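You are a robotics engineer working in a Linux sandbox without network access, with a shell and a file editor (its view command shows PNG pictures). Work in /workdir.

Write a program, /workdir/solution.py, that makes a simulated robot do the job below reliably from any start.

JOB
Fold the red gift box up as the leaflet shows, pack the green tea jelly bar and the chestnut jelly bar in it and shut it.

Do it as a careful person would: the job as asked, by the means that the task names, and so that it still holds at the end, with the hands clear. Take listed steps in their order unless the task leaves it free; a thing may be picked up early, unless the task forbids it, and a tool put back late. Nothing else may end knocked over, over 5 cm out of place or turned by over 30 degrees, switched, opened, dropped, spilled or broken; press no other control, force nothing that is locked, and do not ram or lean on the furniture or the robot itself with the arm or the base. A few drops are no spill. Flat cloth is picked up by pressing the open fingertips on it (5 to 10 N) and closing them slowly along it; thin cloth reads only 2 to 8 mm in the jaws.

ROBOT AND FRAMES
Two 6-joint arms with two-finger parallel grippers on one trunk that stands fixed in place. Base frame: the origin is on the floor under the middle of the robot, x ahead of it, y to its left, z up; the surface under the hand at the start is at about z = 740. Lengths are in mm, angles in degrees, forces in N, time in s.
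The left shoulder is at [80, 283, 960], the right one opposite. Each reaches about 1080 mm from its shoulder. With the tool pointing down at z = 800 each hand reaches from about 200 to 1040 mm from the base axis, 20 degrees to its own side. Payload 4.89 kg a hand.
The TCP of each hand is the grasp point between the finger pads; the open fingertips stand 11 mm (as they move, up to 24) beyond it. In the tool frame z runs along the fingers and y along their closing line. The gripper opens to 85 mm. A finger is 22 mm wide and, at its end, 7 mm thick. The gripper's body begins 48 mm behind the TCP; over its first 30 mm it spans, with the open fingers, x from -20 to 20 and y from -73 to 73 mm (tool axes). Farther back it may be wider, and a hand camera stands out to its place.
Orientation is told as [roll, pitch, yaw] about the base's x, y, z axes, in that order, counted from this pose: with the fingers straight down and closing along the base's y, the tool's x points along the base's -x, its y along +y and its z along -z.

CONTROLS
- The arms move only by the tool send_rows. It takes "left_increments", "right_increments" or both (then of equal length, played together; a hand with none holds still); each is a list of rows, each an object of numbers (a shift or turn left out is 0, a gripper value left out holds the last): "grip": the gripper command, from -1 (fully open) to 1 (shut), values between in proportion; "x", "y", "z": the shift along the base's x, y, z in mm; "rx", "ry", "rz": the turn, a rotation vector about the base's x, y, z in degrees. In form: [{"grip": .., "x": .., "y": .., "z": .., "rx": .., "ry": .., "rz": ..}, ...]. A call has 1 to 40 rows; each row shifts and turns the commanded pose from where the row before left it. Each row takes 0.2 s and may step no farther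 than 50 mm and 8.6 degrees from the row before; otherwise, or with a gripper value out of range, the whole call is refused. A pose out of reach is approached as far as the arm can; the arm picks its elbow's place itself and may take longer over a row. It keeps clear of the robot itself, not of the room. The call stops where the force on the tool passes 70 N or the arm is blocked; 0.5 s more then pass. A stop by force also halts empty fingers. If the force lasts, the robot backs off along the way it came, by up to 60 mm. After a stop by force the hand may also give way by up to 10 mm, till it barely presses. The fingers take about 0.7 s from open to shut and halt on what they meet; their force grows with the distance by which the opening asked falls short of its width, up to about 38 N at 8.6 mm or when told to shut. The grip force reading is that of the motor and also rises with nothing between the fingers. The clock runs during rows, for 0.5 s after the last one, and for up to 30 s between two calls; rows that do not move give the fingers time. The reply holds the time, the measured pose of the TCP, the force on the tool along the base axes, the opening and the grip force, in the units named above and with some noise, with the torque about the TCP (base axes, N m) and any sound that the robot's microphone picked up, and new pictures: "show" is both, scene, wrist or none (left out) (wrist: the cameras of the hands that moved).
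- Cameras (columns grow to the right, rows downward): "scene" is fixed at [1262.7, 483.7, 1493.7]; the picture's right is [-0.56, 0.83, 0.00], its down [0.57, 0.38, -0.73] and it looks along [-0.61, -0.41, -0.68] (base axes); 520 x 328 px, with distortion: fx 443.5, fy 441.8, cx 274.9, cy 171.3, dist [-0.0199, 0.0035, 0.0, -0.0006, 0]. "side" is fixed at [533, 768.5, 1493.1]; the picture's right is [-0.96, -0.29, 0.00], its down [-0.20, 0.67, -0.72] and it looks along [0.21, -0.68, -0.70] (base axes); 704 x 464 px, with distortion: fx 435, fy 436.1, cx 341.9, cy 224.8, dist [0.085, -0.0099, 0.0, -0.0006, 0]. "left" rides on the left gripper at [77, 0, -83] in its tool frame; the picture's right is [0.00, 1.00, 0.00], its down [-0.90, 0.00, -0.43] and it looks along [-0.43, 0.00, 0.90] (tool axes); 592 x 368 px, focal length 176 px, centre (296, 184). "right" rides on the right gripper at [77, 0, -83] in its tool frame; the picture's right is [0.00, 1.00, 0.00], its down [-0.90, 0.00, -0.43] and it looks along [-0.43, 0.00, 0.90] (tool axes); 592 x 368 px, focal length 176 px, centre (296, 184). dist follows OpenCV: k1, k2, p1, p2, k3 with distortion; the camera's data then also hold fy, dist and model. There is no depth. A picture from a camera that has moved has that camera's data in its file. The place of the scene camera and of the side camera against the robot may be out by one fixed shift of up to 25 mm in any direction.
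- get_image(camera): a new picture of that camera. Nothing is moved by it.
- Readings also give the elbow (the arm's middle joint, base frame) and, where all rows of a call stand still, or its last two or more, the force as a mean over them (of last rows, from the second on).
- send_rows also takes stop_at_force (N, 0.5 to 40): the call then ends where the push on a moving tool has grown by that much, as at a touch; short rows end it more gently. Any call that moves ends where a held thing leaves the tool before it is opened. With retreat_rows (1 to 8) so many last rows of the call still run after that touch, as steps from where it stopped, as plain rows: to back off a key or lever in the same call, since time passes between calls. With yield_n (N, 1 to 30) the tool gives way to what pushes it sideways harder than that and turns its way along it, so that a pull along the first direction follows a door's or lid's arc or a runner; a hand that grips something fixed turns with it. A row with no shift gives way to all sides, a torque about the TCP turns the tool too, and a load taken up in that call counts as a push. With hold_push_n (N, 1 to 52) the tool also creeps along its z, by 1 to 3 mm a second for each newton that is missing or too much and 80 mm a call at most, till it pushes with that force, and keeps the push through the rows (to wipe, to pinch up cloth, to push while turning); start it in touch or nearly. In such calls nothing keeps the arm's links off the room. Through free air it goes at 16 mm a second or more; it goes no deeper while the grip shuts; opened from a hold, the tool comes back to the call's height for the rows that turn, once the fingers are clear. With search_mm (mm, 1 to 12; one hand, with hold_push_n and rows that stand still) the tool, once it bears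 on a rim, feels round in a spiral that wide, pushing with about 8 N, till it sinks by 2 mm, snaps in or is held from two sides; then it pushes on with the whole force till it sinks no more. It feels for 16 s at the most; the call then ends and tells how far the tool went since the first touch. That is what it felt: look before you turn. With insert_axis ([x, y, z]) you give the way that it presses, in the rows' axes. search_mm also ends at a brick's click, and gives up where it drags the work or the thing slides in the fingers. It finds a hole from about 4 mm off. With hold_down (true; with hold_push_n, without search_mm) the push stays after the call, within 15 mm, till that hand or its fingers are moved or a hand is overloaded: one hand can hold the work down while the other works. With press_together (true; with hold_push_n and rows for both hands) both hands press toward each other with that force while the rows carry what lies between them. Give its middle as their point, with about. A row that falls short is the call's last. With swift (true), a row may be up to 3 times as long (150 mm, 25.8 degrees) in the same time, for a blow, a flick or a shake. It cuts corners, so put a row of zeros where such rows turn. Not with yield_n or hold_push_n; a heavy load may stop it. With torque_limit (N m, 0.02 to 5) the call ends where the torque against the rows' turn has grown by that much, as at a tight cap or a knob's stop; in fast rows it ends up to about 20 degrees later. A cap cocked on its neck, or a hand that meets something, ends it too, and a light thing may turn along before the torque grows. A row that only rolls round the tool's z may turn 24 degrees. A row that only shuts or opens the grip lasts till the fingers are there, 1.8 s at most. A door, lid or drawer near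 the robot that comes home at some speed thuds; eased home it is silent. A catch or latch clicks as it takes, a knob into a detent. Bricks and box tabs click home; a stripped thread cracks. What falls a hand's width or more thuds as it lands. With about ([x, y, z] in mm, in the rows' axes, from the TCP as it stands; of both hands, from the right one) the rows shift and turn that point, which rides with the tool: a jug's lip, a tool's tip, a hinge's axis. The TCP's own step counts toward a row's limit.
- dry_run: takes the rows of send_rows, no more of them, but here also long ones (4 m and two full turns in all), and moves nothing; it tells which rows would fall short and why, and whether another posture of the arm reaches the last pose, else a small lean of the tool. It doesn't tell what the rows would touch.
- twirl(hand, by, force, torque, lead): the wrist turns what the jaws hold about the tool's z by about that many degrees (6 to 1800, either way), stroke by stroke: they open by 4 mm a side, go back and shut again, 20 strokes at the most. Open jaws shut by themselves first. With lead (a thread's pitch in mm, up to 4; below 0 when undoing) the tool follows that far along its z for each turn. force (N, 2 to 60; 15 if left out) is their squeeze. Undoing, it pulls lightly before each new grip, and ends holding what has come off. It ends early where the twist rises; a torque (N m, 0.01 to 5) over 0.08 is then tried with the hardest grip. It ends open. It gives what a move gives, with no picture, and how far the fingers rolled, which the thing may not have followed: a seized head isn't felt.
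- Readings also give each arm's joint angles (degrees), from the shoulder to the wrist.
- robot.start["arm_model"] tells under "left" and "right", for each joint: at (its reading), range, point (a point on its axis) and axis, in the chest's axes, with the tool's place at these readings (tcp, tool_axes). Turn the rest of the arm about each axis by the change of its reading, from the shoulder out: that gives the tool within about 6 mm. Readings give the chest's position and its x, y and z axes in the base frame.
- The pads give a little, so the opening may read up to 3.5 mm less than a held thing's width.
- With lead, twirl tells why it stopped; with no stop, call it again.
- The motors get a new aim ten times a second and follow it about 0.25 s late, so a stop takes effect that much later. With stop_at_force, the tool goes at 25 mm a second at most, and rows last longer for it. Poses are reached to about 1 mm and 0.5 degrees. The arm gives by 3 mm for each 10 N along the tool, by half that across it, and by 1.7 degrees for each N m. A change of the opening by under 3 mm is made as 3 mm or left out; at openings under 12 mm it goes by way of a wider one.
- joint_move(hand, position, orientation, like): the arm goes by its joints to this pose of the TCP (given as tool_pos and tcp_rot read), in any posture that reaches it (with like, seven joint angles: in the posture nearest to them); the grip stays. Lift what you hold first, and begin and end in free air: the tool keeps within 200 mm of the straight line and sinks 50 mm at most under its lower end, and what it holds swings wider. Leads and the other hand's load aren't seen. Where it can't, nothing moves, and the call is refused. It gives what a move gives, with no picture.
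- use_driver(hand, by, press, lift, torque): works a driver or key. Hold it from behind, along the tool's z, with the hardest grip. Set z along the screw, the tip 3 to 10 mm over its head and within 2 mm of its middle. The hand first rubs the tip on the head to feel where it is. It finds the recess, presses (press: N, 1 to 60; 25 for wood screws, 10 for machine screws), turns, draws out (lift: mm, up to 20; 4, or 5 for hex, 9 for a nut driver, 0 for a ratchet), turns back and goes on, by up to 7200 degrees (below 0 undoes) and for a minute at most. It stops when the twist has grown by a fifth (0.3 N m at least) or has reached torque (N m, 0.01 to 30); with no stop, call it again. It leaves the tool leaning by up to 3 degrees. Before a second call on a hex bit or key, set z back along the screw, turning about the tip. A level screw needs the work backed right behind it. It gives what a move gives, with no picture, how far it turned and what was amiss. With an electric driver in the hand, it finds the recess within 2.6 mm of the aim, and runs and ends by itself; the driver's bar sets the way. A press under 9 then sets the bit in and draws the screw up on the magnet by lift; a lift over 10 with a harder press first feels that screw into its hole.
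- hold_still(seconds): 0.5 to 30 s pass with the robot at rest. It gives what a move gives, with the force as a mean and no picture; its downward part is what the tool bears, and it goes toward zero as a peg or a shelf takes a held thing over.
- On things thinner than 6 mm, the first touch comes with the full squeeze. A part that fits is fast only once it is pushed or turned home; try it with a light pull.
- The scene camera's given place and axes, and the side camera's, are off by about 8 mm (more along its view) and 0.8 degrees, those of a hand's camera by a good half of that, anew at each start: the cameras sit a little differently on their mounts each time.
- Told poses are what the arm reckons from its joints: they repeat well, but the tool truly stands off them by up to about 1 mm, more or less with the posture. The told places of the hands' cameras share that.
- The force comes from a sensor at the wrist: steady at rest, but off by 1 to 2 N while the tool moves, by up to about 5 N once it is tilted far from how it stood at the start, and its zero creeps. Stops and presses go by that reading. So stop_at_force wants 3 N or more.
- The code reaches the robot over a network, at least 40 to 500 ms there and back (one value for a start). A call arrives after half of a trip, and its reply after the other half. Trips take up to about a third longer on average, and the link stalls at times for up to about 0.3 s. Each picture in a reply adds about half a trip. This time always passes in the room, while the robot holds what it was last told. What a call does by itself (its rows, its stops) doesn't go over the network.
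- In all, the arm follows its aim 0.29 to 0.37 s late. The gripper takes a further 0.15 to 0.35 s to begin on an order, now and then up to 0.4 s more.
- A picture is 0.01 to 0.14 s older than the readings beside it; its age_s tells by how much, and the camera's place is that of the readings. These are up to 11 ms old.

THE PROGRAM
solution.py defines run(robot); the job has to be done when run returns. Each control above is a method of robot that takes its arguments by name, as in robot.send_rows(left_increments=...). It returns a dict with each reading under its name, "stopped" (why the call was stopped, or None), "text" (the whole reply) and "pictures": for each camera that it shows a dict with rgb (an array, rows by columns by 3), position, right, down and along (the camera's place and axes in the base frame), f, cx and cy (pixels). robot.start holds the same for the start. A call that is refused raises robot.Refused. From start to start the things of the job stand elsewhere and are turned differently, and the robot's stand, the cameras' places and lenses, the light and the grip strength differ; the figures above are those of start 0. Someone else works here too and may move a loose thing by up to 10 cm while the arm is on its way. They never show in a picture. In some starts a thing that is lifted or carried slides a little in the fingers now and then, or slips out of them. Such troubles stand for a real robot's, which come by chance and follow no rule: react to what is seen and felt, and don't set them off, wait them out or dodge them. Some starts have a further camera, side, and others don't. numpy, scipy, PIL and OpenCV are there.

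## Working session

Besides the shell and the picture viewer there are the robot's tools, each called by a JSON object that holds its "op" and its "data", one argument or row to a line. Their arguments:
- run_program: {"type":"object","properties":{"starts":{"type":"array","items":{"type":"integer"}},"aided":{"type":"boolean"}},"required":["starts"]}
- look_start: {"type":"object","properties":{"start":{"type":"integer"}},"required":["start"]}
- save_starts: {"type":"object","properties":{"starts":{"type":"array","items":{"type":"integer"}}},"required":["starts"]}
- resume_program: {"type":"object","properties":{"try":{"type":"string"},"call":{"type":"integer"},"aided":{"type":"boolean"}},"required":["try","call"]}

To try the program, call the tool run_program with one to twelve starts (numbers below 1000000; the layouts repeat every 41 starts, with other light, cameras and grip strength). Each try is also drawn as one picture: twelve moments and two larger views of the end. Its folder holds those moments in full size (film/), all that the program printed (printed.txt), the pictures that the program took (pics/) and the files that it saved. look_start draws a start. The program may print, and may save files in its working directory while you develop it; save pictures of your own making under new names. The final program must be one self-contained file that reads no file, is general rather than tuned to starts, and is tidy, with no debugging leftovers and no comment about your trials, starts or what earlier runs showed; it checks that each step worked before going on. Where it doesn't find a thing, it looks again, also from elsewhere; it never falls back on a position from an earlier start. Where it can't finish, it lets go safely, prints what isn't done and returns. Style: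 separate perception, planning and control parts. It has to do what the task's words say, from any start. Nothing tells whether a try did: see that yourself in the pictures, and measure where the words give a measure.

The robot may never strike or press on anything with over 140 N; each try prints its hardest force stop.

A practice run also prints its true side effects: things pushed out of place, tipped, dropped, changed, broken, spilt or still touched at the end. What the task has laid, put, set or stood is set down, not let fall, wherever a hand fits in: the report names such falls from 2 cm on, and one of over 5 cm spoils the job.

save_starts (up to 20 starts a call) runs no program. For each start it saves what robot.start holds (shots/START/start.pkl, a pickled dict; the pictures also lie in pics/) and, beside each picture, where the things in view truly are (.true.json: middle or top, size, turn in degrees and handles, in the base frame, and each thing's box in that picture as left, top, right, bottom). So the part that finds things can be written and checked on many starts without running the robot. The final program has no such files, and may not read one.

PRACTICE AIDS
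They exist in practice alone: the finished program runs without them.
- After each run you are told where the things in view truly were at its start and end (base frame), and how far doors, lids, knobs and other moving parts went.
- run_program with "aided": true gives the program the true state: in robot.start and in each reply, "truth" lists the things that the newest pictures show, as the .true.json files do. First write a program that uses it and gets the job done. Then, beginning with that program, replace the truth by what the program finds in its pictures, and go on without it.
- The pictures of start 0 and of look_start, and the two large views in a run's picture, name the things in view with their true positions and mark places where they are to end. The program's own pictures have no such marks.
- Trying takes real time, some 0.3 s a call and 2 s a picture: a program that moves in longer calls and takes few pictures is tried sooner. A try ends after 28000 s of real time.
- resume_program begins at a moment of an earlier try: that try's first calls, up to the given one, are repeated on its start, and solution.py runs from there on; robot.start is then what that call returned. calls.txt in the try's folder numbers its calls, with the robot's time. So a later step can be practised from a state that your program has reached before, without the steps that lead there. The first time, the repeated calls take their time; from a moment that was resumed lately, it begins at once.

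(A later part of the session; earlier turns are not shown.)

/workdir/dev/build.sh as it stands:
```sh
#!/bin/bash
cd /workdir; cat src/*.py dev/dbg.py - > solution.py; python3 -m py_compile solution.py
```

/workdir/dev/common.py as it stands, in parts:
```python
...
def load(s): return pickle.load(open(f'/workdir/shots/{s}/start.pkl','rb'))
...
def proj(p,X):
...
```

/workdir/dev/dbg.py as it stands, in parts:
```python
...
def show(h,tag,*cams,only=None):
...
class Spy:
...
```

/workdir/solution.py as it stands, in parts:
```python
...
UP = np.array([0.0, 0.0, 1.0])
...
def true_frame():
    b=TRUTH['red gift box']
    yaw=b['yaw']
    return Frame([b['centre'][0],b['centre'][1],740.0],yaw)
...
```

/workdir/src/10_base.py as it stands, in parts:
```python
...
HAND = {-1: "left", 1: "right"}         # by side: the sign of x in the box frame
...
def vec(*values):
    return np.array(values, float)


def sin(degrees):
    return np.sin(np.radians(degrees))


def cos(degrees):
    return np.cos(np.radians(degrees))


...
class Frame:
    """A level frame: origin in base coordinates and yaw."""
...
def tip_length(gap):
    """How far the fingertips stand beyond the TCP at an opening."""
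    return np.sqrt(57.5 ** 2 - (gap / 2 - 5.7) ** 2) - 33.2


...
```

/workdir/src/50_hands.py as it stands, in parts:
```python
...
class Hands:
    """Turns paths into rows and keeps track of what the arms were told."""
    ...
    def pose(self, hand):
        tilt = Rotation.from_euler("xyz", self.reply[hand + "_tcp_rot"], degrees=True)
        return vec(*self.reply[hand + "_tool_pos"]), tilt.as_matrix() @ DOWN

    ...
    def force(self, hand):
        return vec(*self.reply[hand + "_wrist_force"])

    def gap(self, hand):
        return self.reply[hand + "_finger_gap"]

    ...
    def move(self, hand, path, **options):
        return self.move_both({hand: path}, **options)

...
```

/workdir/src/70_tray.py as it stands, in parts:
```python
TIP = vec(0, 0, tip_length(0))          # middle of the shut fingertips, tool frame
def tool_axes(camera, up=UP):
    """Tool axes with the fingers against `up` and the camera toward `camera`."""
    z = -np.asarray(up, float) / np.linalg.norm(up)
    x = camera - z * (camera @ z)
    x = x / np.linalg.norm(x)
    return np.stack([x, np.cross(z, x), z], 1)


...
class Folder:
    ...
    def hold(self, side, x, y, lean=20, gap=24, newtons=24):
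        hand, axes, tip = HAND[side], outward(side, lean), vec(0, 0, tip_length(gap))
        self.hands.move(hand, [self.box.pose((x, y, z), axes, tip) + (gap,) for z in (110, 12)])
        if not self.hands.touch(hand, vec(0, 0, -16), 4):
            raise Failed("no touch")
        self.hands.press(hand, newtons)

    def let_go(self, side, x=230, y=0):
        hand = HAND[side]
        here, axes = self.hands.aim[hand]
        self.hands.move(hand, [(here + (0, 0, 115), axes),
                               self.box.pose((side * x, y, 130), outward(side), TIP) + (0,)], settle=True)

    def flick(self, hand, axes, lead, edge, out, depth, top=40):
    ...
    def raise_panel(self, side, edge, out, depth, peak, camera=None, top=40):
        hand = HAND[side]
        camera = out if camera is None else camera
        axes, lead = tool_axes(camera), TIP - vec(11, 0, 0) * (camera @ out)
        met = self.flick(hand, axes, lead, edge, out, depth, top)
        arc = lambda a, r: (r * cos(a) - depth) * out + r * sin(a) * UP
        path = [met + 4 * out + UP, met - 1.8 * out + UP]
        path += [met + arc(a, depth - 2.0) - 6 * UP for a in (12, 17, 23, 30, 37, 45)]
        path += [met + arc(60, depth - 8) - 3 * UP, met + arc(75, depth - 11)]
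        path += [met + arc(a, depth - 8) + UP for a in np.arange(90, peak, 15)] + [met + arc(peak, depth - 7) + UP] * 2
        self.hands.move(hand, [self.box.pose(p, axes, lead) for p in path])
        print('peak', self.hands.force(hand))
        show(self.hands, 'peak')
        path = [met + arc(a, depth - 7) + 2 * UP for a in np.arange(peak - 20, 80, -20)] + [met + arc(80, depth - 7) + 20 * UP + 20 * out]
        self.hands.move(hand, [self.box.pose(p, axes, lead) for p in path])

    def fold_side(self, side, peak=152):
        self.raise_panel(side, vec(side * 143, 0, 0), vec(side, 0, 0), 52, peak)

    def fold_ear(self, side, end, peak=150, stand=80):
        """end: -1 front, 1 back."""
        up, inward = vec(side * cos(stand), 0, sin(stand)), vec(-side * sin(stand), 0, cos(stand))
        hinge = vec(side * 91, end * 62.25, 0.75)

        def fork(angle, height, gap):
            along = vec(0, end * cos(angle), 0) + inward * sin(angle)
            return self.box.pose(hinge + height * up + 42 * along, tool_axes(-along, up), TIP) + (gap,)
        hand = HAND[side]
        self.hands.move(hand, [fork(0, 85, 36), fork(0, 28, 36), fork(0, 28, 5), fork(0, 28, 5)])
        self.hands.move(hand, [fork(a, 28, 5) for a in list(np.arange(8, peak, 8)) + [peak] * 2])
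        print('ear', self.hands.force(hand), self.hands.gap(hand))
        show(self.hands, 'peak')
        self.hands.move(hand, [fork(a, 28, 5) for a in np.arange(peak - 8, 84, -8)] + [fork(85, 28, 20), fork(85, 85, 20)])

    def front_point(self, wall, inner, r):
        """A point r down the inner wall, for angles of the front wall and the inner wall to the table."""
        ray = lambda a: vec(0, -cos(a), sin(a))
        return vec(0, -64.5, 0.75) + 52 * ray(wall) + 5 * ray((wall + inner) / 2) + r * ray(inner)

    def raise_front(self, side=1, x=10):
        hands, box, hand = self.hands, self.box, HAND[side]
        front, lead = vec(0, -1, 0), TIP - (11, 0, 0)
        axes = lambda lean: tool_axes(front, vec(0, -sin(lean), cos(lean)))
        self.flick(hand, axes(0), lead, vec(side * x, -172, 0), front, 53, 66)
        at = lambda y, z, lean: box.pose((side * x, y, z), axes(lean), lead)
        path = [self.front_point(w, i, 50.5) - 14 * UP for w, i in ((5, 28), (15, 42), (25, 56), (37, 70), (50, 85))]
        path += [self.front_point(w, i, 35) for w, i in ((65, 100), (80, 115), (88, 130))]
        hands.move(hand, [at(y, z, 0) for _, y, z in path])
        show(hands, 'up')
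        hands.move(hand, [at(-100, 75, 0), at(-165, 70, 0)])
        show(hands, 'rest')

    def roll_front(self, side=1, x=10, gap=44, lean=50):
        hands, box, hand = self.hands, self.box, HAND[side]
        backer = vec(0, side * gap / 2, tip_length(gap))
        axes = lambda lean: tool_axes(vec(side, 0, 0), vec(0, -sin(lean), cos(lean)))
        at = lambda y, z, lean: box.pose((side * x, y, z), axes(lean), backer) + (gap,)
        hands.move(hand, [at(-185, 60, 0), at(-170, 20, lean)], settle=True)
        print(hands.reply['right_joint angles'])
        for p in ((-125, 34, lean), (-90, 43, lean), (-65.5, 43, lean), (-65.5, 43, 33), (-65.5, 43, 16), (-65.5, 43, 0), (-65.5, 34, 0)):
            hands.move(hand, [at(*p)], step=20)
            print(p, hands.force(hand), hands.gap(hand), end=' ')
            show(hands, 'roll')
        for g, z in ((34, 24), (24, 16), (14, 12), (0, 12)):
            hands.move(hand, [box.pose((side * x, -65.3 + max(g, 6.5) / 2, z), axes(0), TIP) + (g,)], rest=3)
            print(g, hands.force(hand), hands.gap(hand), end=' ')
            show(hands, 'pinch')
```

View /workdir/runs/025_start8/film.png

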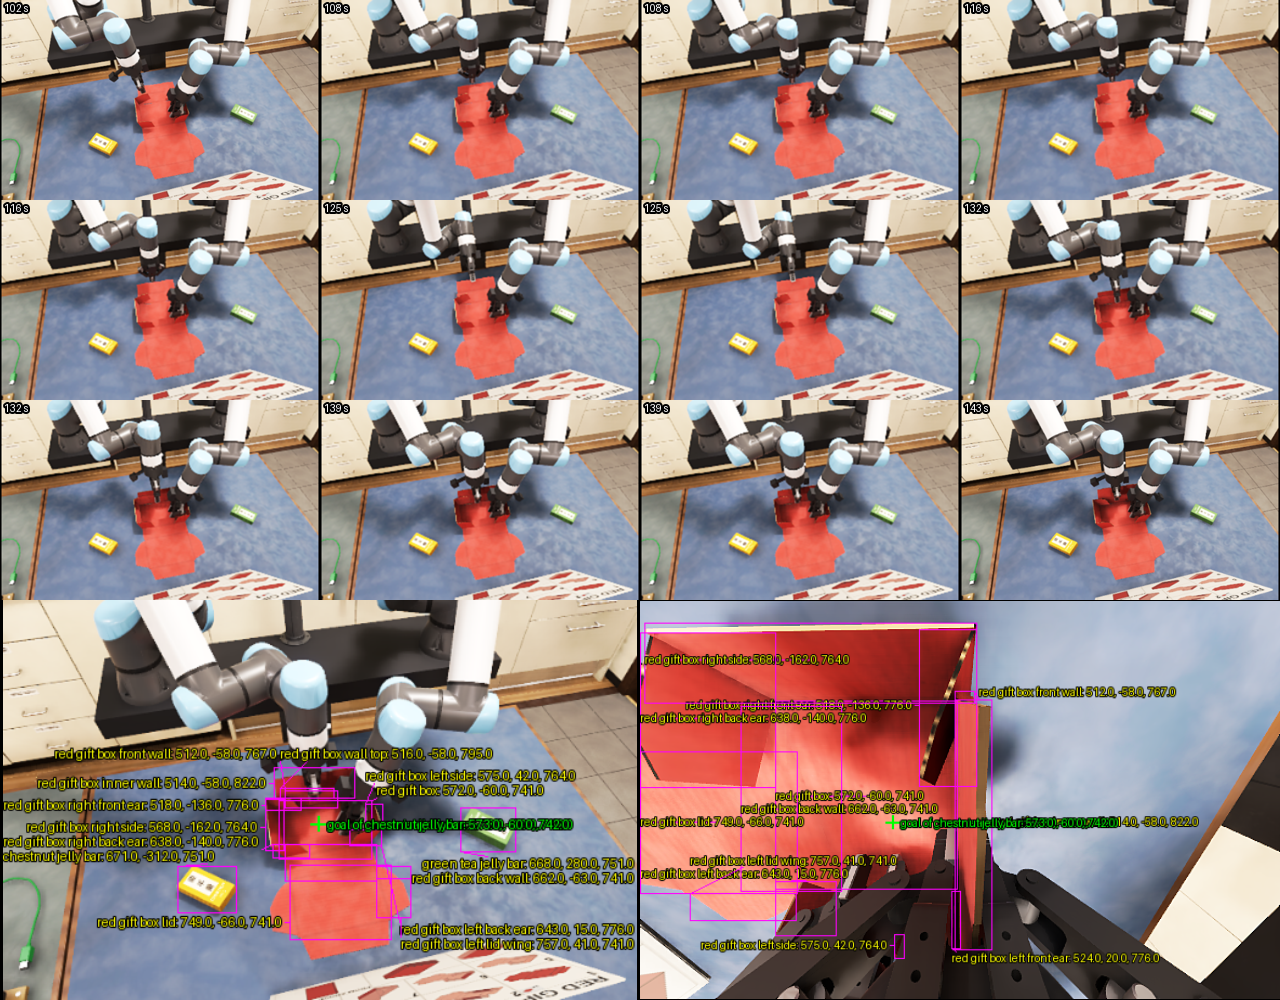

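```bash
cd /workdir && ls dev && cat dev/common.py dev/geo.py | head -150; python3 -c "
import json
t=json.load(open('shots/8/pics/000_scene.true.json')) if __import__('os').path.exists('shots/8/pics/000_scene.true.json') else None
print(json.dumps(t)[:5000])"; ls shots/8/pics
```

```text
build.sh
common.py
dbg.py
geo.py
handview.py
lib0.py
m1.png
m2.png
mosaic.py
import pickle, json, glob, numpy as np, cv2
from PIL import Image
def load(s): return pickle.load(open(f'/workdir/shots/{s}/start.pkl','rb'))
def truth(s):
    T={}
    for f in glob.glob(f'/workdir/shots/{s}/pics/*.true.json'):
        for t in json.load(open(f))['things']: T[t['name']]=t
    return T
def rays(p,uv):
    uv=np.asarray(uv,float).reshape(-1,1,2)
    K=np.array([[p['f'],0,p['cx']],[0,p.get('fy',p['f']),p['cy']],[0,0,1]])
    n=cv2.undistortPoints(uv,K,np.asarray(p.get('dist',np.zeros(5)),float)).reshape(-1,2)
    return n[:,:1]*np.array(p['right'])+n[:,1:]*np.array(p['down'])+np.array(p['along'])
def onz(p,uv,z):
    r=rays(p,uv); o=np.array(p['position']); return o+r*((z-o[2])/r[:,2:])
def proj(p,X):
    X=np.asarray(X,float).reshape(-1,3)-np.array(p['position'])
    c=np.stack([X@np.array(p['right']),X@np.array(p['down']),X@np.array(p['along'])],1)
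    x=c[:,0]/c[:,2]; y=c[:,1]/c[:,2]
    d=p.get('dist')
    if d is not None:
        r2=x*x+y*y; k=1+d[0]*r2+d[1]*r2*r2
        x,y=x*k+2*d[2]*x*y+d[3]*(r2+2*x*x), y*k+d[2]*(r2+2*y*y)+2*d[3]*x*y
    return np.stack([x*p['f']+p['cx'],y*p.get('fy',p['f'])+p['cy']],1)
from common import *
from collections import defaultdict
D=defaultdict(list)
for s in range(40):
    T=truth(s); b=T['red gift box']; c=np.array(b['centre'][:2])
    if 'red gift box lid flap' in T and 'red gift box inner wall' in T:
        d=np.array(T['red gift box lid flap']['centre'][:2])-T['red gift box inner wall']['centre'][:2]
        ey=d/np.linalg.norm(d); ex=np.array([ey[1],-ey[0]])
    else: continue
    for n,t in T.items():
        if not n.startswith('red'): continue
        for k in ('centre','pivot','top'):
            if k in t: q=np.array(t[k][:2])-c; D[n,k].append([q@ex,q@ey,t[k][2]])
        if 'handles' in t:
            for h in t['handles']: q=np.array(h[:2])-c; D[n,'h'].append([q@ex,q@ey,h[2]])
        if 'axis' in t: q=np.array(t['axis'][:2]); D[n,'axis'].append([q@ex,q@ey,0])
for k in sorted(D): print(k,np.round(np.mean(D[k],0),2),np.round(np.std(D[k],0),1),len(D[k]))
{"time_s": 0.0, "things": [{"name": "red gift box", "centre": [569.0, -59.0, 741.0], "size": [182.0, 129.0, 2.0], "yaw": -92.0, "tilt": 0, "foot_top_z": [740.0, 742.0], "box": [225, 160, 301, 211]}, {"name": "green tea jelly bar", "centre": [668.0, 280.0, 751.0], "size": [52.0, 100.0, 23.0], "yaw": -47.0, "tilt": 0, "foot_top_z": [740.0, 763.0], "box": [375, 170, 420, 206]}, {"name": "red gift box inside", "top": [570.0, -59.0, 742.0], "size": [156.0, 96.0], "yaw": -92.0}, {"name": "chestnut jelly bar", "centre": [671.0, -312.0, 751.0], "size": [52.0, 100.0, 23.0], "yaw": 141.0, "tilt": 0, "foot_top_z": [740.0, 763.0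], "box": [143, 218, 191, 256]}, {"name": "red gift box right back ear", "centre": [655.0, -179.0, 741.0], "handles": [[676.0, -175.0, 741.0]], "moves": "turns", "axis": [-0.03, -1.0, 0.0], "pivot": [627.0, -179.0, 741.0], "now": 0.0, "shut_open": [90.0, 0.0], "box": [211, 210, 234, 233]}, {"name": "red gift box right side", "centre": [565.0, -176.0, 741.0], "moves": "turns", "axis": [-1.0, 0.03, 0.0], "pivot": [566.0, -150.0, 741.0], "now": -0.0, "shut_open": [90.0, 0.0], "box": [206, 172, 231, 214]}, {"name": "red gift box left side", "centre": [572.0, 58.0, 741.0], "moves": "turns", "axis": [1.0, -0.03, 0.0], "pivot": [571.0, 32.0, 741.0], "now": -0.0, "shut_open": [90.0, 0.0], "box": [290, 158, 321, 198]}, {"name": "red gift box left back ear", "centre": [662.0, 55.0, 741.0], "handles": [[683.0, 43.0, 741.0]], "moves": "turns", "axis": [-0.03, -1.0, 0.0], "pivot": [634.0, 56.0, 741.0], "now": 0.0, "shut_open": [90.0, 0.0], "box": [302, 194, 324, 216]}, {"name": "red gift box right lid wing", "centre": [746.0, -172.0, 741.0], "handles": [[759.0, -190.0, 741.0]], "moves": "turns", "axis": [-1.0, 0.03, 0.0], "pivot": [744.0, -152.0, 741.0], "now": 0.0, "shut_open": [90.0, 0.0], "box": [220, 230, 242, 274]}, {"name": "red gift box left front ear", "centre": [481.0, 60.0, 741.0], "handles": [[458.0, 50.0, 741.0]], "moves": "turns", "axis": [0.03, 1.0, 0.0], "pivot": [510.0, 60.0, 741.0], "now": -0.0, "shut_open": [90.0, 0.0], "box": [286, 144, 308, 161]}, {"name": "red gift box right front ear", "centre": [474.0, -173.0, 741.0], "handles": [[451.0, -168.0, 741.0]], "moves": "turns", "axis": [0.03, 1.0, 0.0], "pivot": [503.0, -175.0, 741.0], "now": -0.0, "shut_open": [90.0, 0.0], "box": [206, 156, 224, 175]}, {"name": "red gift box left lid wing", "centre": [753.0, 42.0, 741.0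], "handles": [[766.0, 59.0, 741.0]], "moves": "turns", "axis": [1.0, -0.03, 0.0], "pivot": [749.0, 23.0, 741.0], "now": 0.0, "shut_open": [90.0, 0.0], "box": [306, 217, 334, 259]}, {"name": "red gift box back wall", "centre": [659.0, -62.0, 741.0], "moves": "turns", "axis": [-0.03, -1.0, 0.0], "pivot": [633.0, -61.0, 741.0], "now": -0.0, "shut_open": [90.0, 0.0], "box": [232, 198, 307, 229]}, {"name": "red gift box lid", "centre": [746.0, -65.0, 741.0], "moves": "turns", "axis": [-0.03, -1.0, 0.0], "pivot": [685.0, -63.0, 741.0], "now": 0.0, "shut_open": [90.0, 0.0], "box": [235, 216, 319, 276]}, {"name": "red gift box front wall", "centre": [478.0, -57.0, 741.0], "moves": "turns", "axis": [0.03, 1.0, 0.0], "pivot": [504.0, -57.0, 741.0], "now": -0.0, "shut_open": [90.0, 0.0], "box": [222, 147, 290, 171]}, {"name": "red gift box wall top", "centre": [450.0, -56.0, 741.0], "moves": "turns", "axis": [0.03, 1.0, 0.0], "pivot": [452.0, -56.0, 741.0], "now": -0.0, "shut_open": [90.0, 0.0], "box": [224, 146, 285, 157]}]}
000_left.json
000_left.png
000_left.true.json
000_right.json
000_right.png
000_right.true.json
000_scene.json
000_scene.png
000_scene.true.json
000_side.json
000_side.png
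000_side.true.json
```

```bash
cd /workdir && ls pics start0 start0/pics dev; cat runs/013_start8/calls.txt | head -60; python3 - <<'E'
import pickle
s=pickle.load(open('shots/8/start.pkl','rb'))
print(s.keys())
print(s['text'][:3000])
print(s['arm_model'])
E
```

```text
dev:
build.sh
common.py
dbg.py
geo.py
handview.py
lib0.py
m1.png
m2.png
mosaic.py

pics:

start0:
pics

start0/pics:
000_left.json
000_left.png
000_right.json
000_right.png
000_scene.json
000_scene.png
000_side.json
000_side.png
1 3.1 s send_rows
2 6.7 s send_rows
3 8.3 s send_rows
4 10.1 s send_rows
5 12.1 s send_rows
6 13.8 s send_rows
7 15.6 s send_rows
8 18.2 s send_rows
9 19.4 s send_rows
10 24.8 s send_rows
11 24.9 s get_image
12 29.8 s send_rows
13 34.6 s send_rows
14 34.9 s get_image
15 37.9 s send_rows
16 38.0 s get_image
17 42.9 s send_rows
18 47.8 s send_rows
19 47.9 s get_image
20 50.9 s send_rows
21 51.0 s get_image
22 52.4 s send_rows
23 54.2 s send_rows
24 56.0 s send_rows
25 57.6 s send_rows
26 59.4 s send_rows
27 61.4 s send_rows
28 63.1 s send_rows
29 64.8 s send_rows
30 67.4 s send_rows
31 68.6 s send_rows
32 74.0 s send_rows
33 74.2 s get_image
34 79.0 s send_rows
35 83.8 s send_rows
36 83.9 s get_image
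37 87.2 s send_rows
38 87.3 s get_image
39 92.4 s send_rows
40 98.0 s send_rows
41 98.1 s get_image
42 102.1 s send_rows
43 102.2 s get_image
dict_keys(['stopped', 'text', 'clock', 'left_tool_pos', 'left_tcp_rot', 'left_wrist_force', 'left_moment', 'left_finger_gap', 'left_grip_force', 'left_joint angles', 'left_elbow', 'right_tool_pos', 'right_tcp_rot', 'right_wrist_force', 'right_moment', 'right_finger_gap', 'right_grip_force', 'right_joint angles', 'right_elbow', 'chest position', 'chest axes', 'pictures', 'arm_model'])
clock: 0.0
left_tool_pos: [609.7, 257.4, 1038.6]
left_tcp_rot: [0.0, 0.0, 0.0]
left_wrist_force: [0.0, 0.0, 0.0]
left_moment: [0.0, 0.0, 0.0]
left_finger_gap: 85.3
left_grip_force: 0.1
left_joint angles: [2.9, 10.5, 0.0, 93.9, 104.3, 90.0, 2.9]
left_elbow: [137.1, 409.1, 1378.1]
right_tool_pos: [630.1, -303.7, 1063.1]
right_tcp_rot: [0.0, 0.0, 0.0]
right_wrist_force: [0.0, 0.0, 0.0]
right_moment: [0.0, 0.0, 0.0]
right_finger_gap: 85.3
right_grip_force: 0.1
right_joint angles: [-1.8, 11.0, 0.0, 89.6, 100.6, 90.0, -1.7]
right_elbow: [141.1, -415.9, 1377.1]
chest position: [0.1, 0.0, 960.1]
chest axes: [[1.0, -0.0002, 0.0], [0.0002, 1.0, 0.0], [0.0, 0.0, 1.0]]
{'left': {'at': [2.94, 10.49, 0.0, 93.87, 104.34, 90.0, 2.91], 'range': [[-170.0, 170.0], [-95.0, 112.0], [0.0, 0.0], [2.0, 164.0], [-66.0, 273.0], [-170.0, 170.0], [-175.0, 175.0]], 'point': [[60.0, 420.0, 0.0], [52.9, 282.2, 0.0], [52.9, 282.2, 0.0], [136.9, 409.0, 417.9], [516.2, 389.6, 320.6], [509.7, 262.7, 320.6], [609.5, 257.6, 220.6]], 'axis': [[0.0, 0.0, -1.0], [0.0513, 0.9987, 0.0], [0.0, 0.0, 0.0], [0.0513, 0.9987, 0.0], [-0.0513, -0.9987, 0.0], [0.9987, -0.0513, -0.0004], [0.0004, 0.0, 1.0]], 'slides': [False, False, False, False, False, False, False], 'tcp': [609.4, 257.6, 78.6], 'tool_axes':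 [[-1.0, 0.0006, 0.0004], [0.0006, 1.0, 0.0], [-0.0004, 0.0, -1.0]]}, 'right': {'at': [-1.77, 10.97, 0.0, 89.62, 100.58, 90.0, -1.74], 'range': [[-170.0, 170.0], [-95.0, 112.0], [0.0, 0.0], [2.0, 164.0], [-66.0, 273.0], [-170.0, 170.0], [-175.0, 175.0]], 'point': [[60.0, -420.0, 0.0], [64.3, -282.1, 0.0], [64.3, -282.1, 0.0], [141.1, -415.5, 417.2], [526.2, -427.4, 345.2], [530.1, -300.4, 345.2], [630.1, -303.5, 245.2]], 'axis': [[0.0, 0.0, 1.0], [0.0308, 0.9995, 0.0], [0.0, 0.0, 0.0], [0.0308, 0.9995, 0.0], [-0.0308, -0.9995, 0.0], [-0.9995, 0.0308, 0.0002], [-0.0002, 0.0, -1.0]], 'slides': [False, False, False, False, False, False, False], 'tcp': [630.1, -303.5, 103.1], 'tool_axes': [[-1.0, 0.0004, 0.0002], [0.0004, 1.0, 0.0], [-0.0002, 0.0, -1.0]]}}
```

View /workdir/start0/pics/000_side.png

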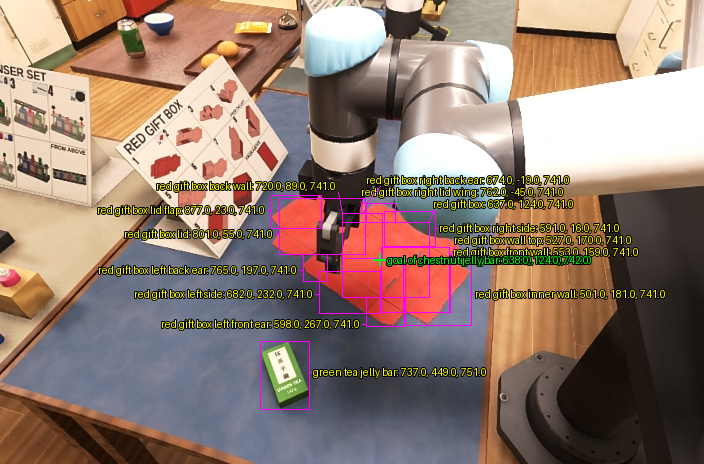

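```bash
cd /workdir && python3 - <<'E'
import re
s=open('src/70_tray.py').read()
i=s.index('    def roll_front')
s=s[:i]+'''    def roll_front(self, side=1, x=10):
        hands, box, hand = self.hands, self.box, HAND[side]
        axes = lambda lean: tool_axes(vec(side, 0, 0), vec(0, -sin(lean), cos(lean)))

        def at(y, z, lean, gap, finger=1):
            """finger 1: the leading tip's inner corner at (y, z); -1: the trailing one's."""
            return box.pose((side * x, y, z), axes(lean), vec(0, -finger * side * gap / 2, tip_length(gap))) + (gap,)
        hands.move(hand, [at(-175, 90, 0, 44), at(-160, 45, 20, 44)], settle=True)
        for p in ((-134, 54, 30, 44), (-114, 64, 40, 44), (-93, 73, 50, 44), (-71, 76, 50, 44), (-51, 75, 50, 44)):
            hands.move(hand, [at(*p)], step=20)
            print(p, hands.force(hand), hands.gap(hand), end=' ')
            show(hands, 'roll')
        for p in ((-65.5, 38, 50, 44), (-65.5, 38, 33, 40), (-65.5, 39, 16, 36), (-65.5, 39, 0, 31), (-65.5, 27, 0, 20), (-65.5, 20, 0, 12), (-65.5, 20, 0, 6)):
            hands.move(hand, [at(*p, -1)], step=20, rest=2)
            print(p, hands.force(hand), hands.gap(hand), end=' ')
            show(hands, 'roll')
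'''
open('src/70_tray.py','w').write(s)
E
dev/build.sh <<'E'
def run(robot):
    h=Hands(Spy(robot)); box=Frame([571,-60,740],-92.2); f=Folder(h,box)
    f.roll_front(); show(h,'end','side','right')
E
```

```text
(no output)
```

{"op": "resume_program", "data": {
  "try": "020_start8",
  "call": 54,
  "aided": true
}}

```text
start 8: the program crashed; ended at 141 s after 19 calls; force stops 1, the hardest at 72 N; side effects: gift box is still touched; gift box inner is still touched; picture: runs/026_start8/film.png
truly, at the start (base frame, mm): red gift box middle [569.0, -59.0, 741.0], turned -92.0 degrees; green tea jelly bar middle [668.0, 280.0, 751.0], turned -47.0 degrees; red gift box inside top [570.0, -59.0, 742.0], turned -92.0 degrees; chestnut jelly bar middle [671.0, -312.0, 751.0], turned 141.0 degrees; red gift box right back ear middle [655.0, -179.0, 741.0], turned to 0.0 degrees (shut 90.0, open 0.0); red gift box right side middle [565.0, -176.0, 741.0], turned to -0.0 degrees (shut 90.0, open 0.0); red gift box left side middle [572.0, 58.0, 741.0], turned to -0.0 degrees (shut 90.0, open 0.0); red gift box left back ear middle [662.0, 55.0, 741.0], turned to 0.0 degrees (shut 90.0, open 0.0); red gift box right lid wing middle [746.0, -172.0, 741.0], turned to 0.0 degrees (shut 90.0, open 0.0); red gift box left front ear middle [481.0, 60.0, 741.0], turned to -0.0 degrees (shut 90.0, open 0.0); red gift box right front ear middle [474.0, -173.0, 741.0], turned to -0.0 degrees (shut 90.0, open 0.0); red gift box left lid wing middle [753.0, 42.0, 741.0], turned to 0.0 degrees (shut 90.0, open 0.0); red gift box back wall middle [659.0, -62.0, 741.0], turned to -0.0 degrees (shut 90.0, open 0.0); red gift box lid middle [746.0,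 -65.0, 741.0], turned to 0.0 degrees (shut 90.0, open 0.0); red gift box front wall middle [478.0, -57.0, 741.0], turned to -0.0 degrees (shut 90.0, open 0.0); red gift box wall top middle [450.0, -56.0, 741.0], turned to -0.0 degrees (shut 90.0, open 0.0)
truly, at the end (base frame, mm): red gift box middle [581.0, -59.0, 741.0], turned -89.0 degrees; green tea jelly bar middle [668.0, 280.0, 751.0], turned -47.0 degrees; red gift box inside top [582.0, -58.0, 742.0], turned -89.0 degrees; chestnut jelly bar middle [671.0, -312.0, 751.0], turned 141.0 degrees; red gift box inner wall middle [518.0, -60.0, 817.0], turned to 41.2 degrees (shut 90.0, open 0.0); red gift box wall top middle [504.0, -60.0, 794.0], turned to 7.4 degrees (shut 90.0, open 0.0); red gift box front wall middle [510.0, -60.0, 766.0], turned to 76.4 degrees (shut 90.0, open 0.0); red gift box left side middle [579.0, 42.0, 765.0], turned to 67.5 degrees (shut 90.0, open 0.0); red gift box left back ear middle [648.0, 19.0, 775.0], turned to 75.4 degrees (shut 90.0, open 0.0); red gift box right front ear middle [518.0, -133.0, 775.0], turned to 84.3 degrees (shut 90.0, open 0.0); red gift box left front ear middle [514.0, 14.0, 776.0], turned to 83.8 degrees (shut 90.0, open 0.0); red gift box back wall middle [672.0, -56.0, 741.0], turned to 0.1 degrees (shut 90.0, open 0.0); red gift box right side middle [583.0, -158.0, 766.0], turned to 69.8 degrees (shut 90.0, open 0.0); red gift box right back ear middle [652.0, -131.0, 774.0], turned to 75.7 degrees (shut 90.0, open 0.0); red gift box lid middle [759.0, -54.0, 741.0], turned to -0.1 degrees (shut 90.0, open 0.0); red gift box left lid wing middle [760.0, 53.0, 741.0], turned to 0.1 degrees (shut 90.0, open 0.0)
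truly, parts that move: red gift box right back ear turns from 90 (shut) to 0 (open) degrees: 0 at the start, 0 to 75.8 on the way, 75.7 at the end; red gift box right side turns from 90 (shut) to 0 (open) degrees: -0 at the start, -0 to 72.5 on the way, 69.8 at the end; red gift box left side turns from 90 (shut) to 0 (open) degrees: -0 at the start, -0 to 70.4 on the way, 67.5 at the end; red gift box left back ear turns from 90 (shut) to 0 (open) degrees: 0 at the start, 0 to 76.2 on the way, 75.4 at the end; red gift box right lid wing turns from 90 (shut) to 0 (open) degrees: 0 at the start, 0 to 0 on the way, 0 at the end; red gift box left front ear turns from 90 (shut) to 0 (open) degrees: -0 at the start, -0 to 92.1 on the way, 83.8 at the end; red gift box right front ear turns from 90 (shut) to 0 (open) degrees: -0 at the start, -0 to 91.7 on the way, 84.3 at the end; red gift box left lid wing turns from 90 (shut) to 0 (open) degrees: 0 at the start, 0 to 0.1 on the way, 0.1 at the end
(-134, 54, 30, 44) [-1.1 -0.8 -0.5] 44.3 roll LF=76 RF=78 LB=76 RB=76 LS=70 RS=72 FW=34 WT=4 IW=31 [571.0, -60.0, 741.0] -92.0 
(-114, 64, 40, 44) [-1.  -1.1 -0.7] 44.3 roll LF=76 RF=78 LB=76 RB=76 LS=70 RS=72 FW=44 WT=6 IW=35 [571.0, -60.0, 741.0] -92.0 
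(-93, 73, 50, 44) [-1.4 -0.8 -0.2] 44.3 roll LF=76 RF=78 LB=76 RB=76 LS=70 RS=72 FW=57 WT=7 IW=39 [571.0, -60.0, 741.0] -92.0 
(-71, 76, 50, 44) [-1.9 -0.6 -0.3] 44.3 roll LF=82 RF=83 LB=76 RB=76 LS=68 RS=71 FW=71 WT=8 IW=42 [571.0, -60.0, 741.0] -92.0 
(-51, 75, 50, 44) [-4.5 -0.4  4.7] 48.7 roll LF=81 RF=82 LB=76 RB=76 LS=68 RS=71 FW=71 WT=10 IW=50 [571.0, -60.0, 741.0] -92.0 
(-65.5, 38, 50, 44) [-6.5 -1.6  5.7] 49.6 roll LF=88 RF=88 LB=76 RB=76 LS=68 RS=70 FW=85 WT=3 IW=30 [574.0, -59.0, 741.0] -91.0 
  ! 14 stopped in row 5 (right hand): the held thing left the tool; the commanded pose is now the measured one
(-65.5, 38, 33, 40) [-13.4  -0.4   7.7] 46.4 roll LF=92 RF=92 LB=75 RB=76 LS=68 RS=70 FW=89 WT=2 IW=22 [574.0, -59.0, 741.0] -91.0 
(-65.5, 39, 16, 36) [-26.2  -4.2  25.5] 45.1 roll LF=88 RF=88 LB=75 RB=76 LS=68 RS=70 FW=86 WT=3 IW=28 [579.0, -59.0, 741.0] -89.0 
  ! 19 stops so far: 1, the hardest at 72 N
  ! 19 stopped in row 4 (right hand): the force on the tool passed its limit at 72 N (the readings are from after the stop); the commanded pose is now the measured one
Traceback (most recent call last):
  File "solution.py", line 361, in run
    f.roll_front(); show(h,'end','side','right')
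    ~~~~~~~~~~~~^^
  File "solution.py", line 310, in roll_front
    hands.move(hand, [at(*p, -1)], step=20, rest=2)
    ~~~~~~~~~~^^^^^^^^^^^^^^^^^^^^^^^^^^^^^^^^^^^^^
  File "solution.py", line 165, in move
    return self.move_both({hand: path}, **options)
           ~~~~~~~~~~~~~~^^^^^^^^^^^^^^^^^^^^^^^^^
  File "solution.py", line 141, in move_both
    raise Failed("the arm met something: " + stopped)
<run_path>.Failed: the arm met something: stopped in row 4 (right hand): the force on the tool passed its limit at 72 N (the readings are from after the stop); the commanded pose is now the measured one
```

```bash
cd /workdir && cat > dev/sheet.py <<'E'
"""sheet.py RUN [pattern] : crops of saved pictures round the box, enlarged"""
import sys,glob,pickle,numpy as np,cv2
from PIL import Image
from common import proj
run=glob.glob(f'/workdir/runs/{int(sys.argv[1]):03d}_*')[0]
sel=[int(a) for a in sys.argv[2].split(',')] if len(sys.argv)>2 and sys.argv[2]!='all' else None
half=int(sys.argv[3]) if len(sys.argv)>3 else 70
tiles=[]
for f in sorted(glob.glob(run+'/p*.pkl')):
    n=int(f.split('/')[-1][1:].split('_')[0])
    if sel and n not in sel: continue
    p,tag,seen,poses=pickle.load(open(f,'rb'))
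    im=p['rgb']
    if f.endswith(('side.pkl','scene.pkl')):
        b=[x for x in seen if x['name']=='red gift box']
        c=b[0]['centre'] if b else [570,-60,741]
        u,v=proj(p,[c[0],c[1],c[2]+50])[0].astype(int)
        im=cv2.copyMakeBorder(im,200,200,200,200,0)[v+200-half:v+200+half,u+200-half:u+200+half]
        im=cv2.resize(im,(420,420),interpolation=cv2.INTER_CUBIC)
    else:
        im=cv2.resize(im,(676,420),interpolation=cv2.INTER_CUBIC)
    im=np.ascontiguousarray(im); cv2.putText(im,f'{n} {tag}',(4,16),0,0.55,(255,255,0),2); tiles.append(im)
rows=[];cur=[]
for t in tiles:
    if sum(x.shape[1] for x in cur)+t.shape[1]>1400: rows.append(cur);cur=[]
    cur.append(t)
rows.append(cur)
W=max(sum(x.shape[1] for x in r) for r in rows)
Image.fromarray(np.vstack([np.pad(np.hstack(r),((0,0),(0,W-sum(x.shape[1] for x in r)),(0,0))) for r in rows])).save('/workdir/dev/m1.png')
E
cd dev && python3 sheet.py 26 3,4,5,6,7,8 60
```

```text
(no output)
```

View /workdir/dev/m1.png

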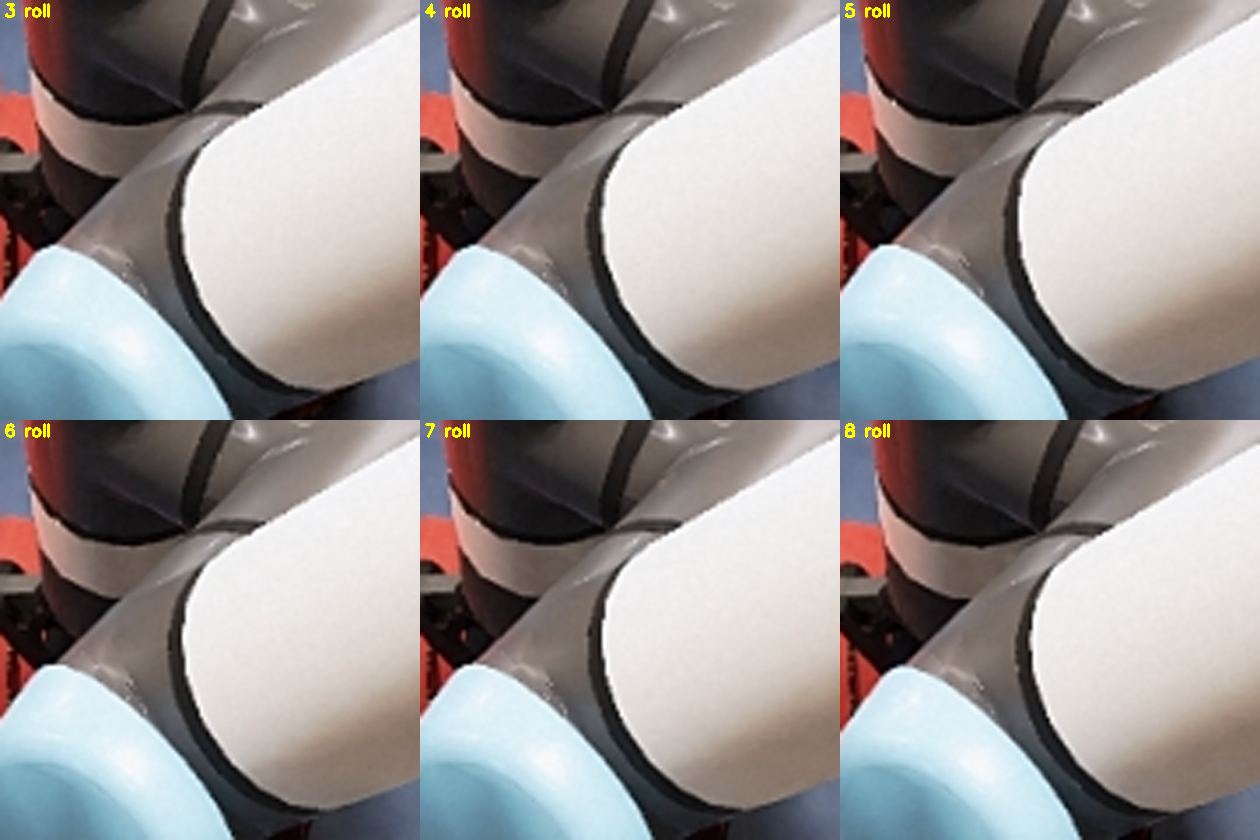

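View /workdir/runs/026_start8/film.png

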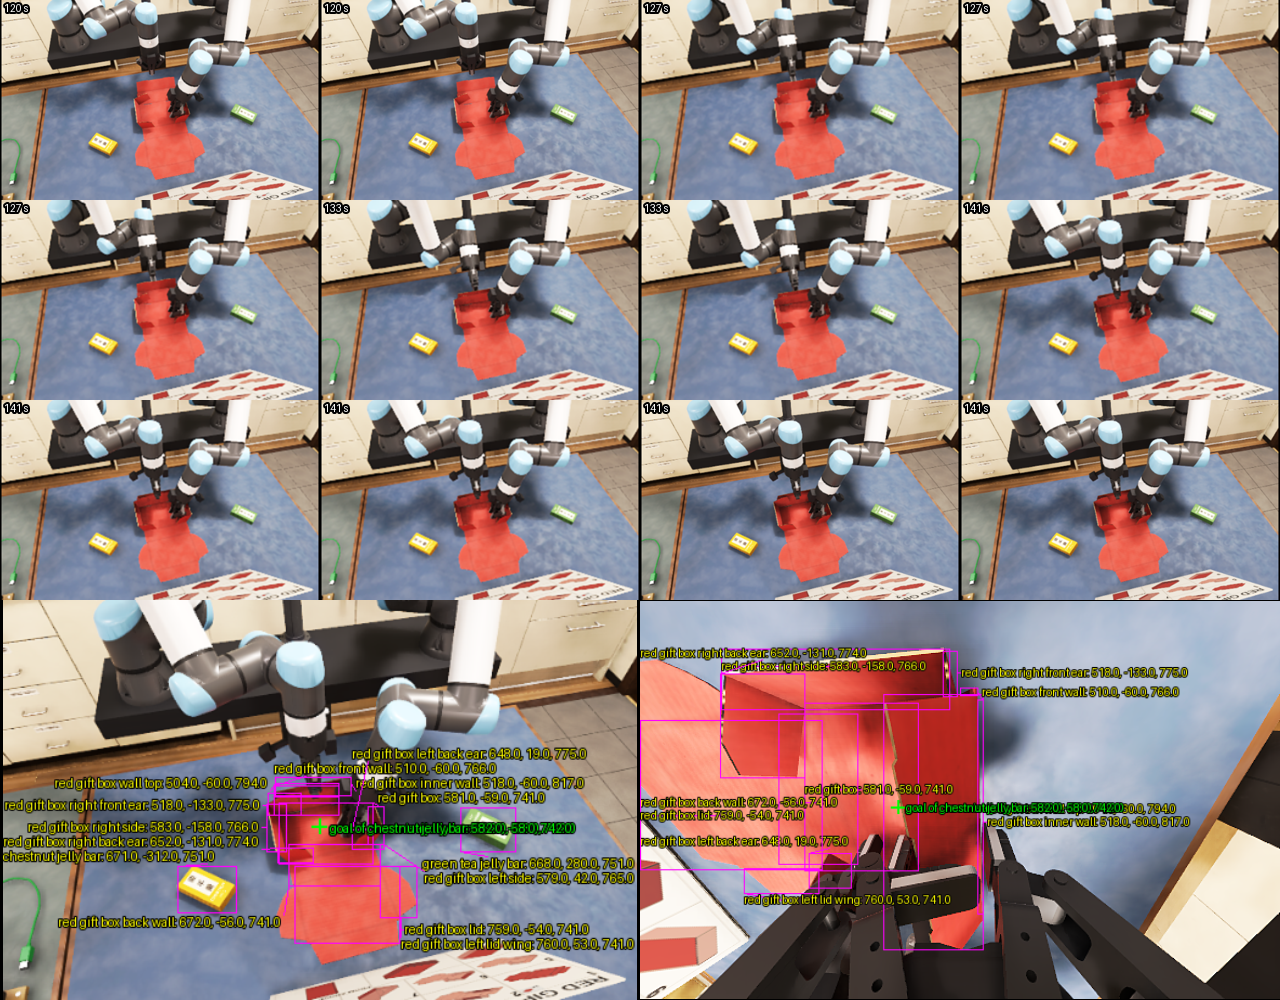

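```bash
cd /workdir && tail -12 runs/013_start8/solution.py && python3 - <<'E'
s=open('src/70_tray.py').read()
i=s.index('    def raise_front')
s=s[:i]+'''    def raise_front(self, side=1, x=10):
        hands, box, hand = self.hands, self.box, HAND[side]
        front, lead = vec(0, -1, 0), TIP - (11, 0, 0)
        axes = tool_axes(front)
        self.flick(hand, axes, lead, vec(side * x, -172, 0), front, 53, 66)
        at = lambda y, z: box.pose((side * x, y, z), axes, lead)
        path = [self.front_point(w, i, 50.5) - 14 * UP for w, i in ((5, 28), (15, 42), (25, 56), (37, 70), (50, 85))]
        hands.move(hand, [at(y, z) for _, y, z in path])
        show(hands, 'up')
        for w, i, r in ((62, 110, 33), (76, 135, 35), (86, 155, 38), (90, 174, 43)):
            hands.move(hand, [at(*self.front_point(w, i, r)[1:])], step=12)
            print(w, i, r, hands.force(hand), end=' ')
            show(hands, 'up')

    def roll_front(self, side=1, x=10):
        hands, box, hand = self.hands, self.box, HAND[side]
        axes = tool_axes(vec(side, 0, 0))
        at = lambda outer, inner, z: box.pose((side * x, (outer + inner) / 2, z), axes, vec(0, 0, tip_length(inner - outer))) + (inner - outer,)
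        hands.move(hand, [at(-28, -28, 61)], turn_step=8)
        show(hands, 'spun')
        for p in ((-50, -28, 61), (-74, -28, 61), (-72, -28, 50), (-65.5, -31, 42), (-65.5, -38, 33), (-65.5, -46, 26), (-65.5, -53, 22), (-65.5, -59, 21)):
            hands.move(hand, [at(*p)], step=6, rest=1)
            print(p, hands.force(hand), hands.gap(hand), end=' ')
            show(hands, 'roll')
'''
s=s.replace("def fold_side(self, side, peak=152)","def fold_side(self, side, peak=177)")
s=s.replace("def fold_ear(self, side, end, peak=150, stand=80)","def fold_ear(self, side, end, peak=160, stand=84)")
s=s.replace("+ 42 * along","+ 46 * along")
s=s.replace("""        path = [met + arc(a, depth - 7) + 2 * UP for a in np.arange(peak - 20, 80, -20)] + [met + arc(80, depth - 7) + 20 * UP + 20 * out]
        self.hands.move(hand, [self.box.pose(p, axes, lead) for p in path])
""","""        path = [met + arc(a, depth - 7) + 2 * UP for a in np.arange(peak - 20, 80, -20)] + [met + arc(80, depth - 7) + 20 * UP + 20 * out]
        self.hands.move(hand, [self.box.pose(p, axes, lead) for p in path])
        show(self.hands, 'rest')
""")
open('src/70_tray.py','w').write(s)
E
dev/build.sh <<'E'
def run(robot):
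    h=Hands(Spy(robot)); box=true_frame(); f=Folder(h,box)
    f.hold(1,38,18); f.fold_side(-1)
    for e in (1,-1): f.fold_ear(-1,e); show(h,'ear')
    here,ax=h.aim['left']
    f.let_go(1); show(h,'free'); f.box=true_frame()
    f.hold(-1,-38,18); f.fold_side(1)
    for e in (1,-1): f.fold_ear(1,e); show(h,'ear')
    f.box=true_frame()
    f.raise_front(); f.roll_front(); show(h,'end','side','right')
E
```

```text
            else: LOG.write(f"{s.n} {name} {kw if len(str(kw))<80 else ''}\n")
            return r
        return call
def run(robot):
    h=Hands(Spy(robot)); box=Frame([569,-59,740],-91.8); f=Folder(h,box)
    for s in (-1,1):
        h.move(HAND[s],[box.pose((s*230,0,130),outward(s),TIP)+(0,)])
        f.hold(-s,-s*38,18)
        f.fold_side(s); show(h,'side')
        f.fold_ear(s,1); show(h,'earb')
        f.fold_ear(s,-1); show(h,'earf')
        if s<0: f.let_go(-s)
```

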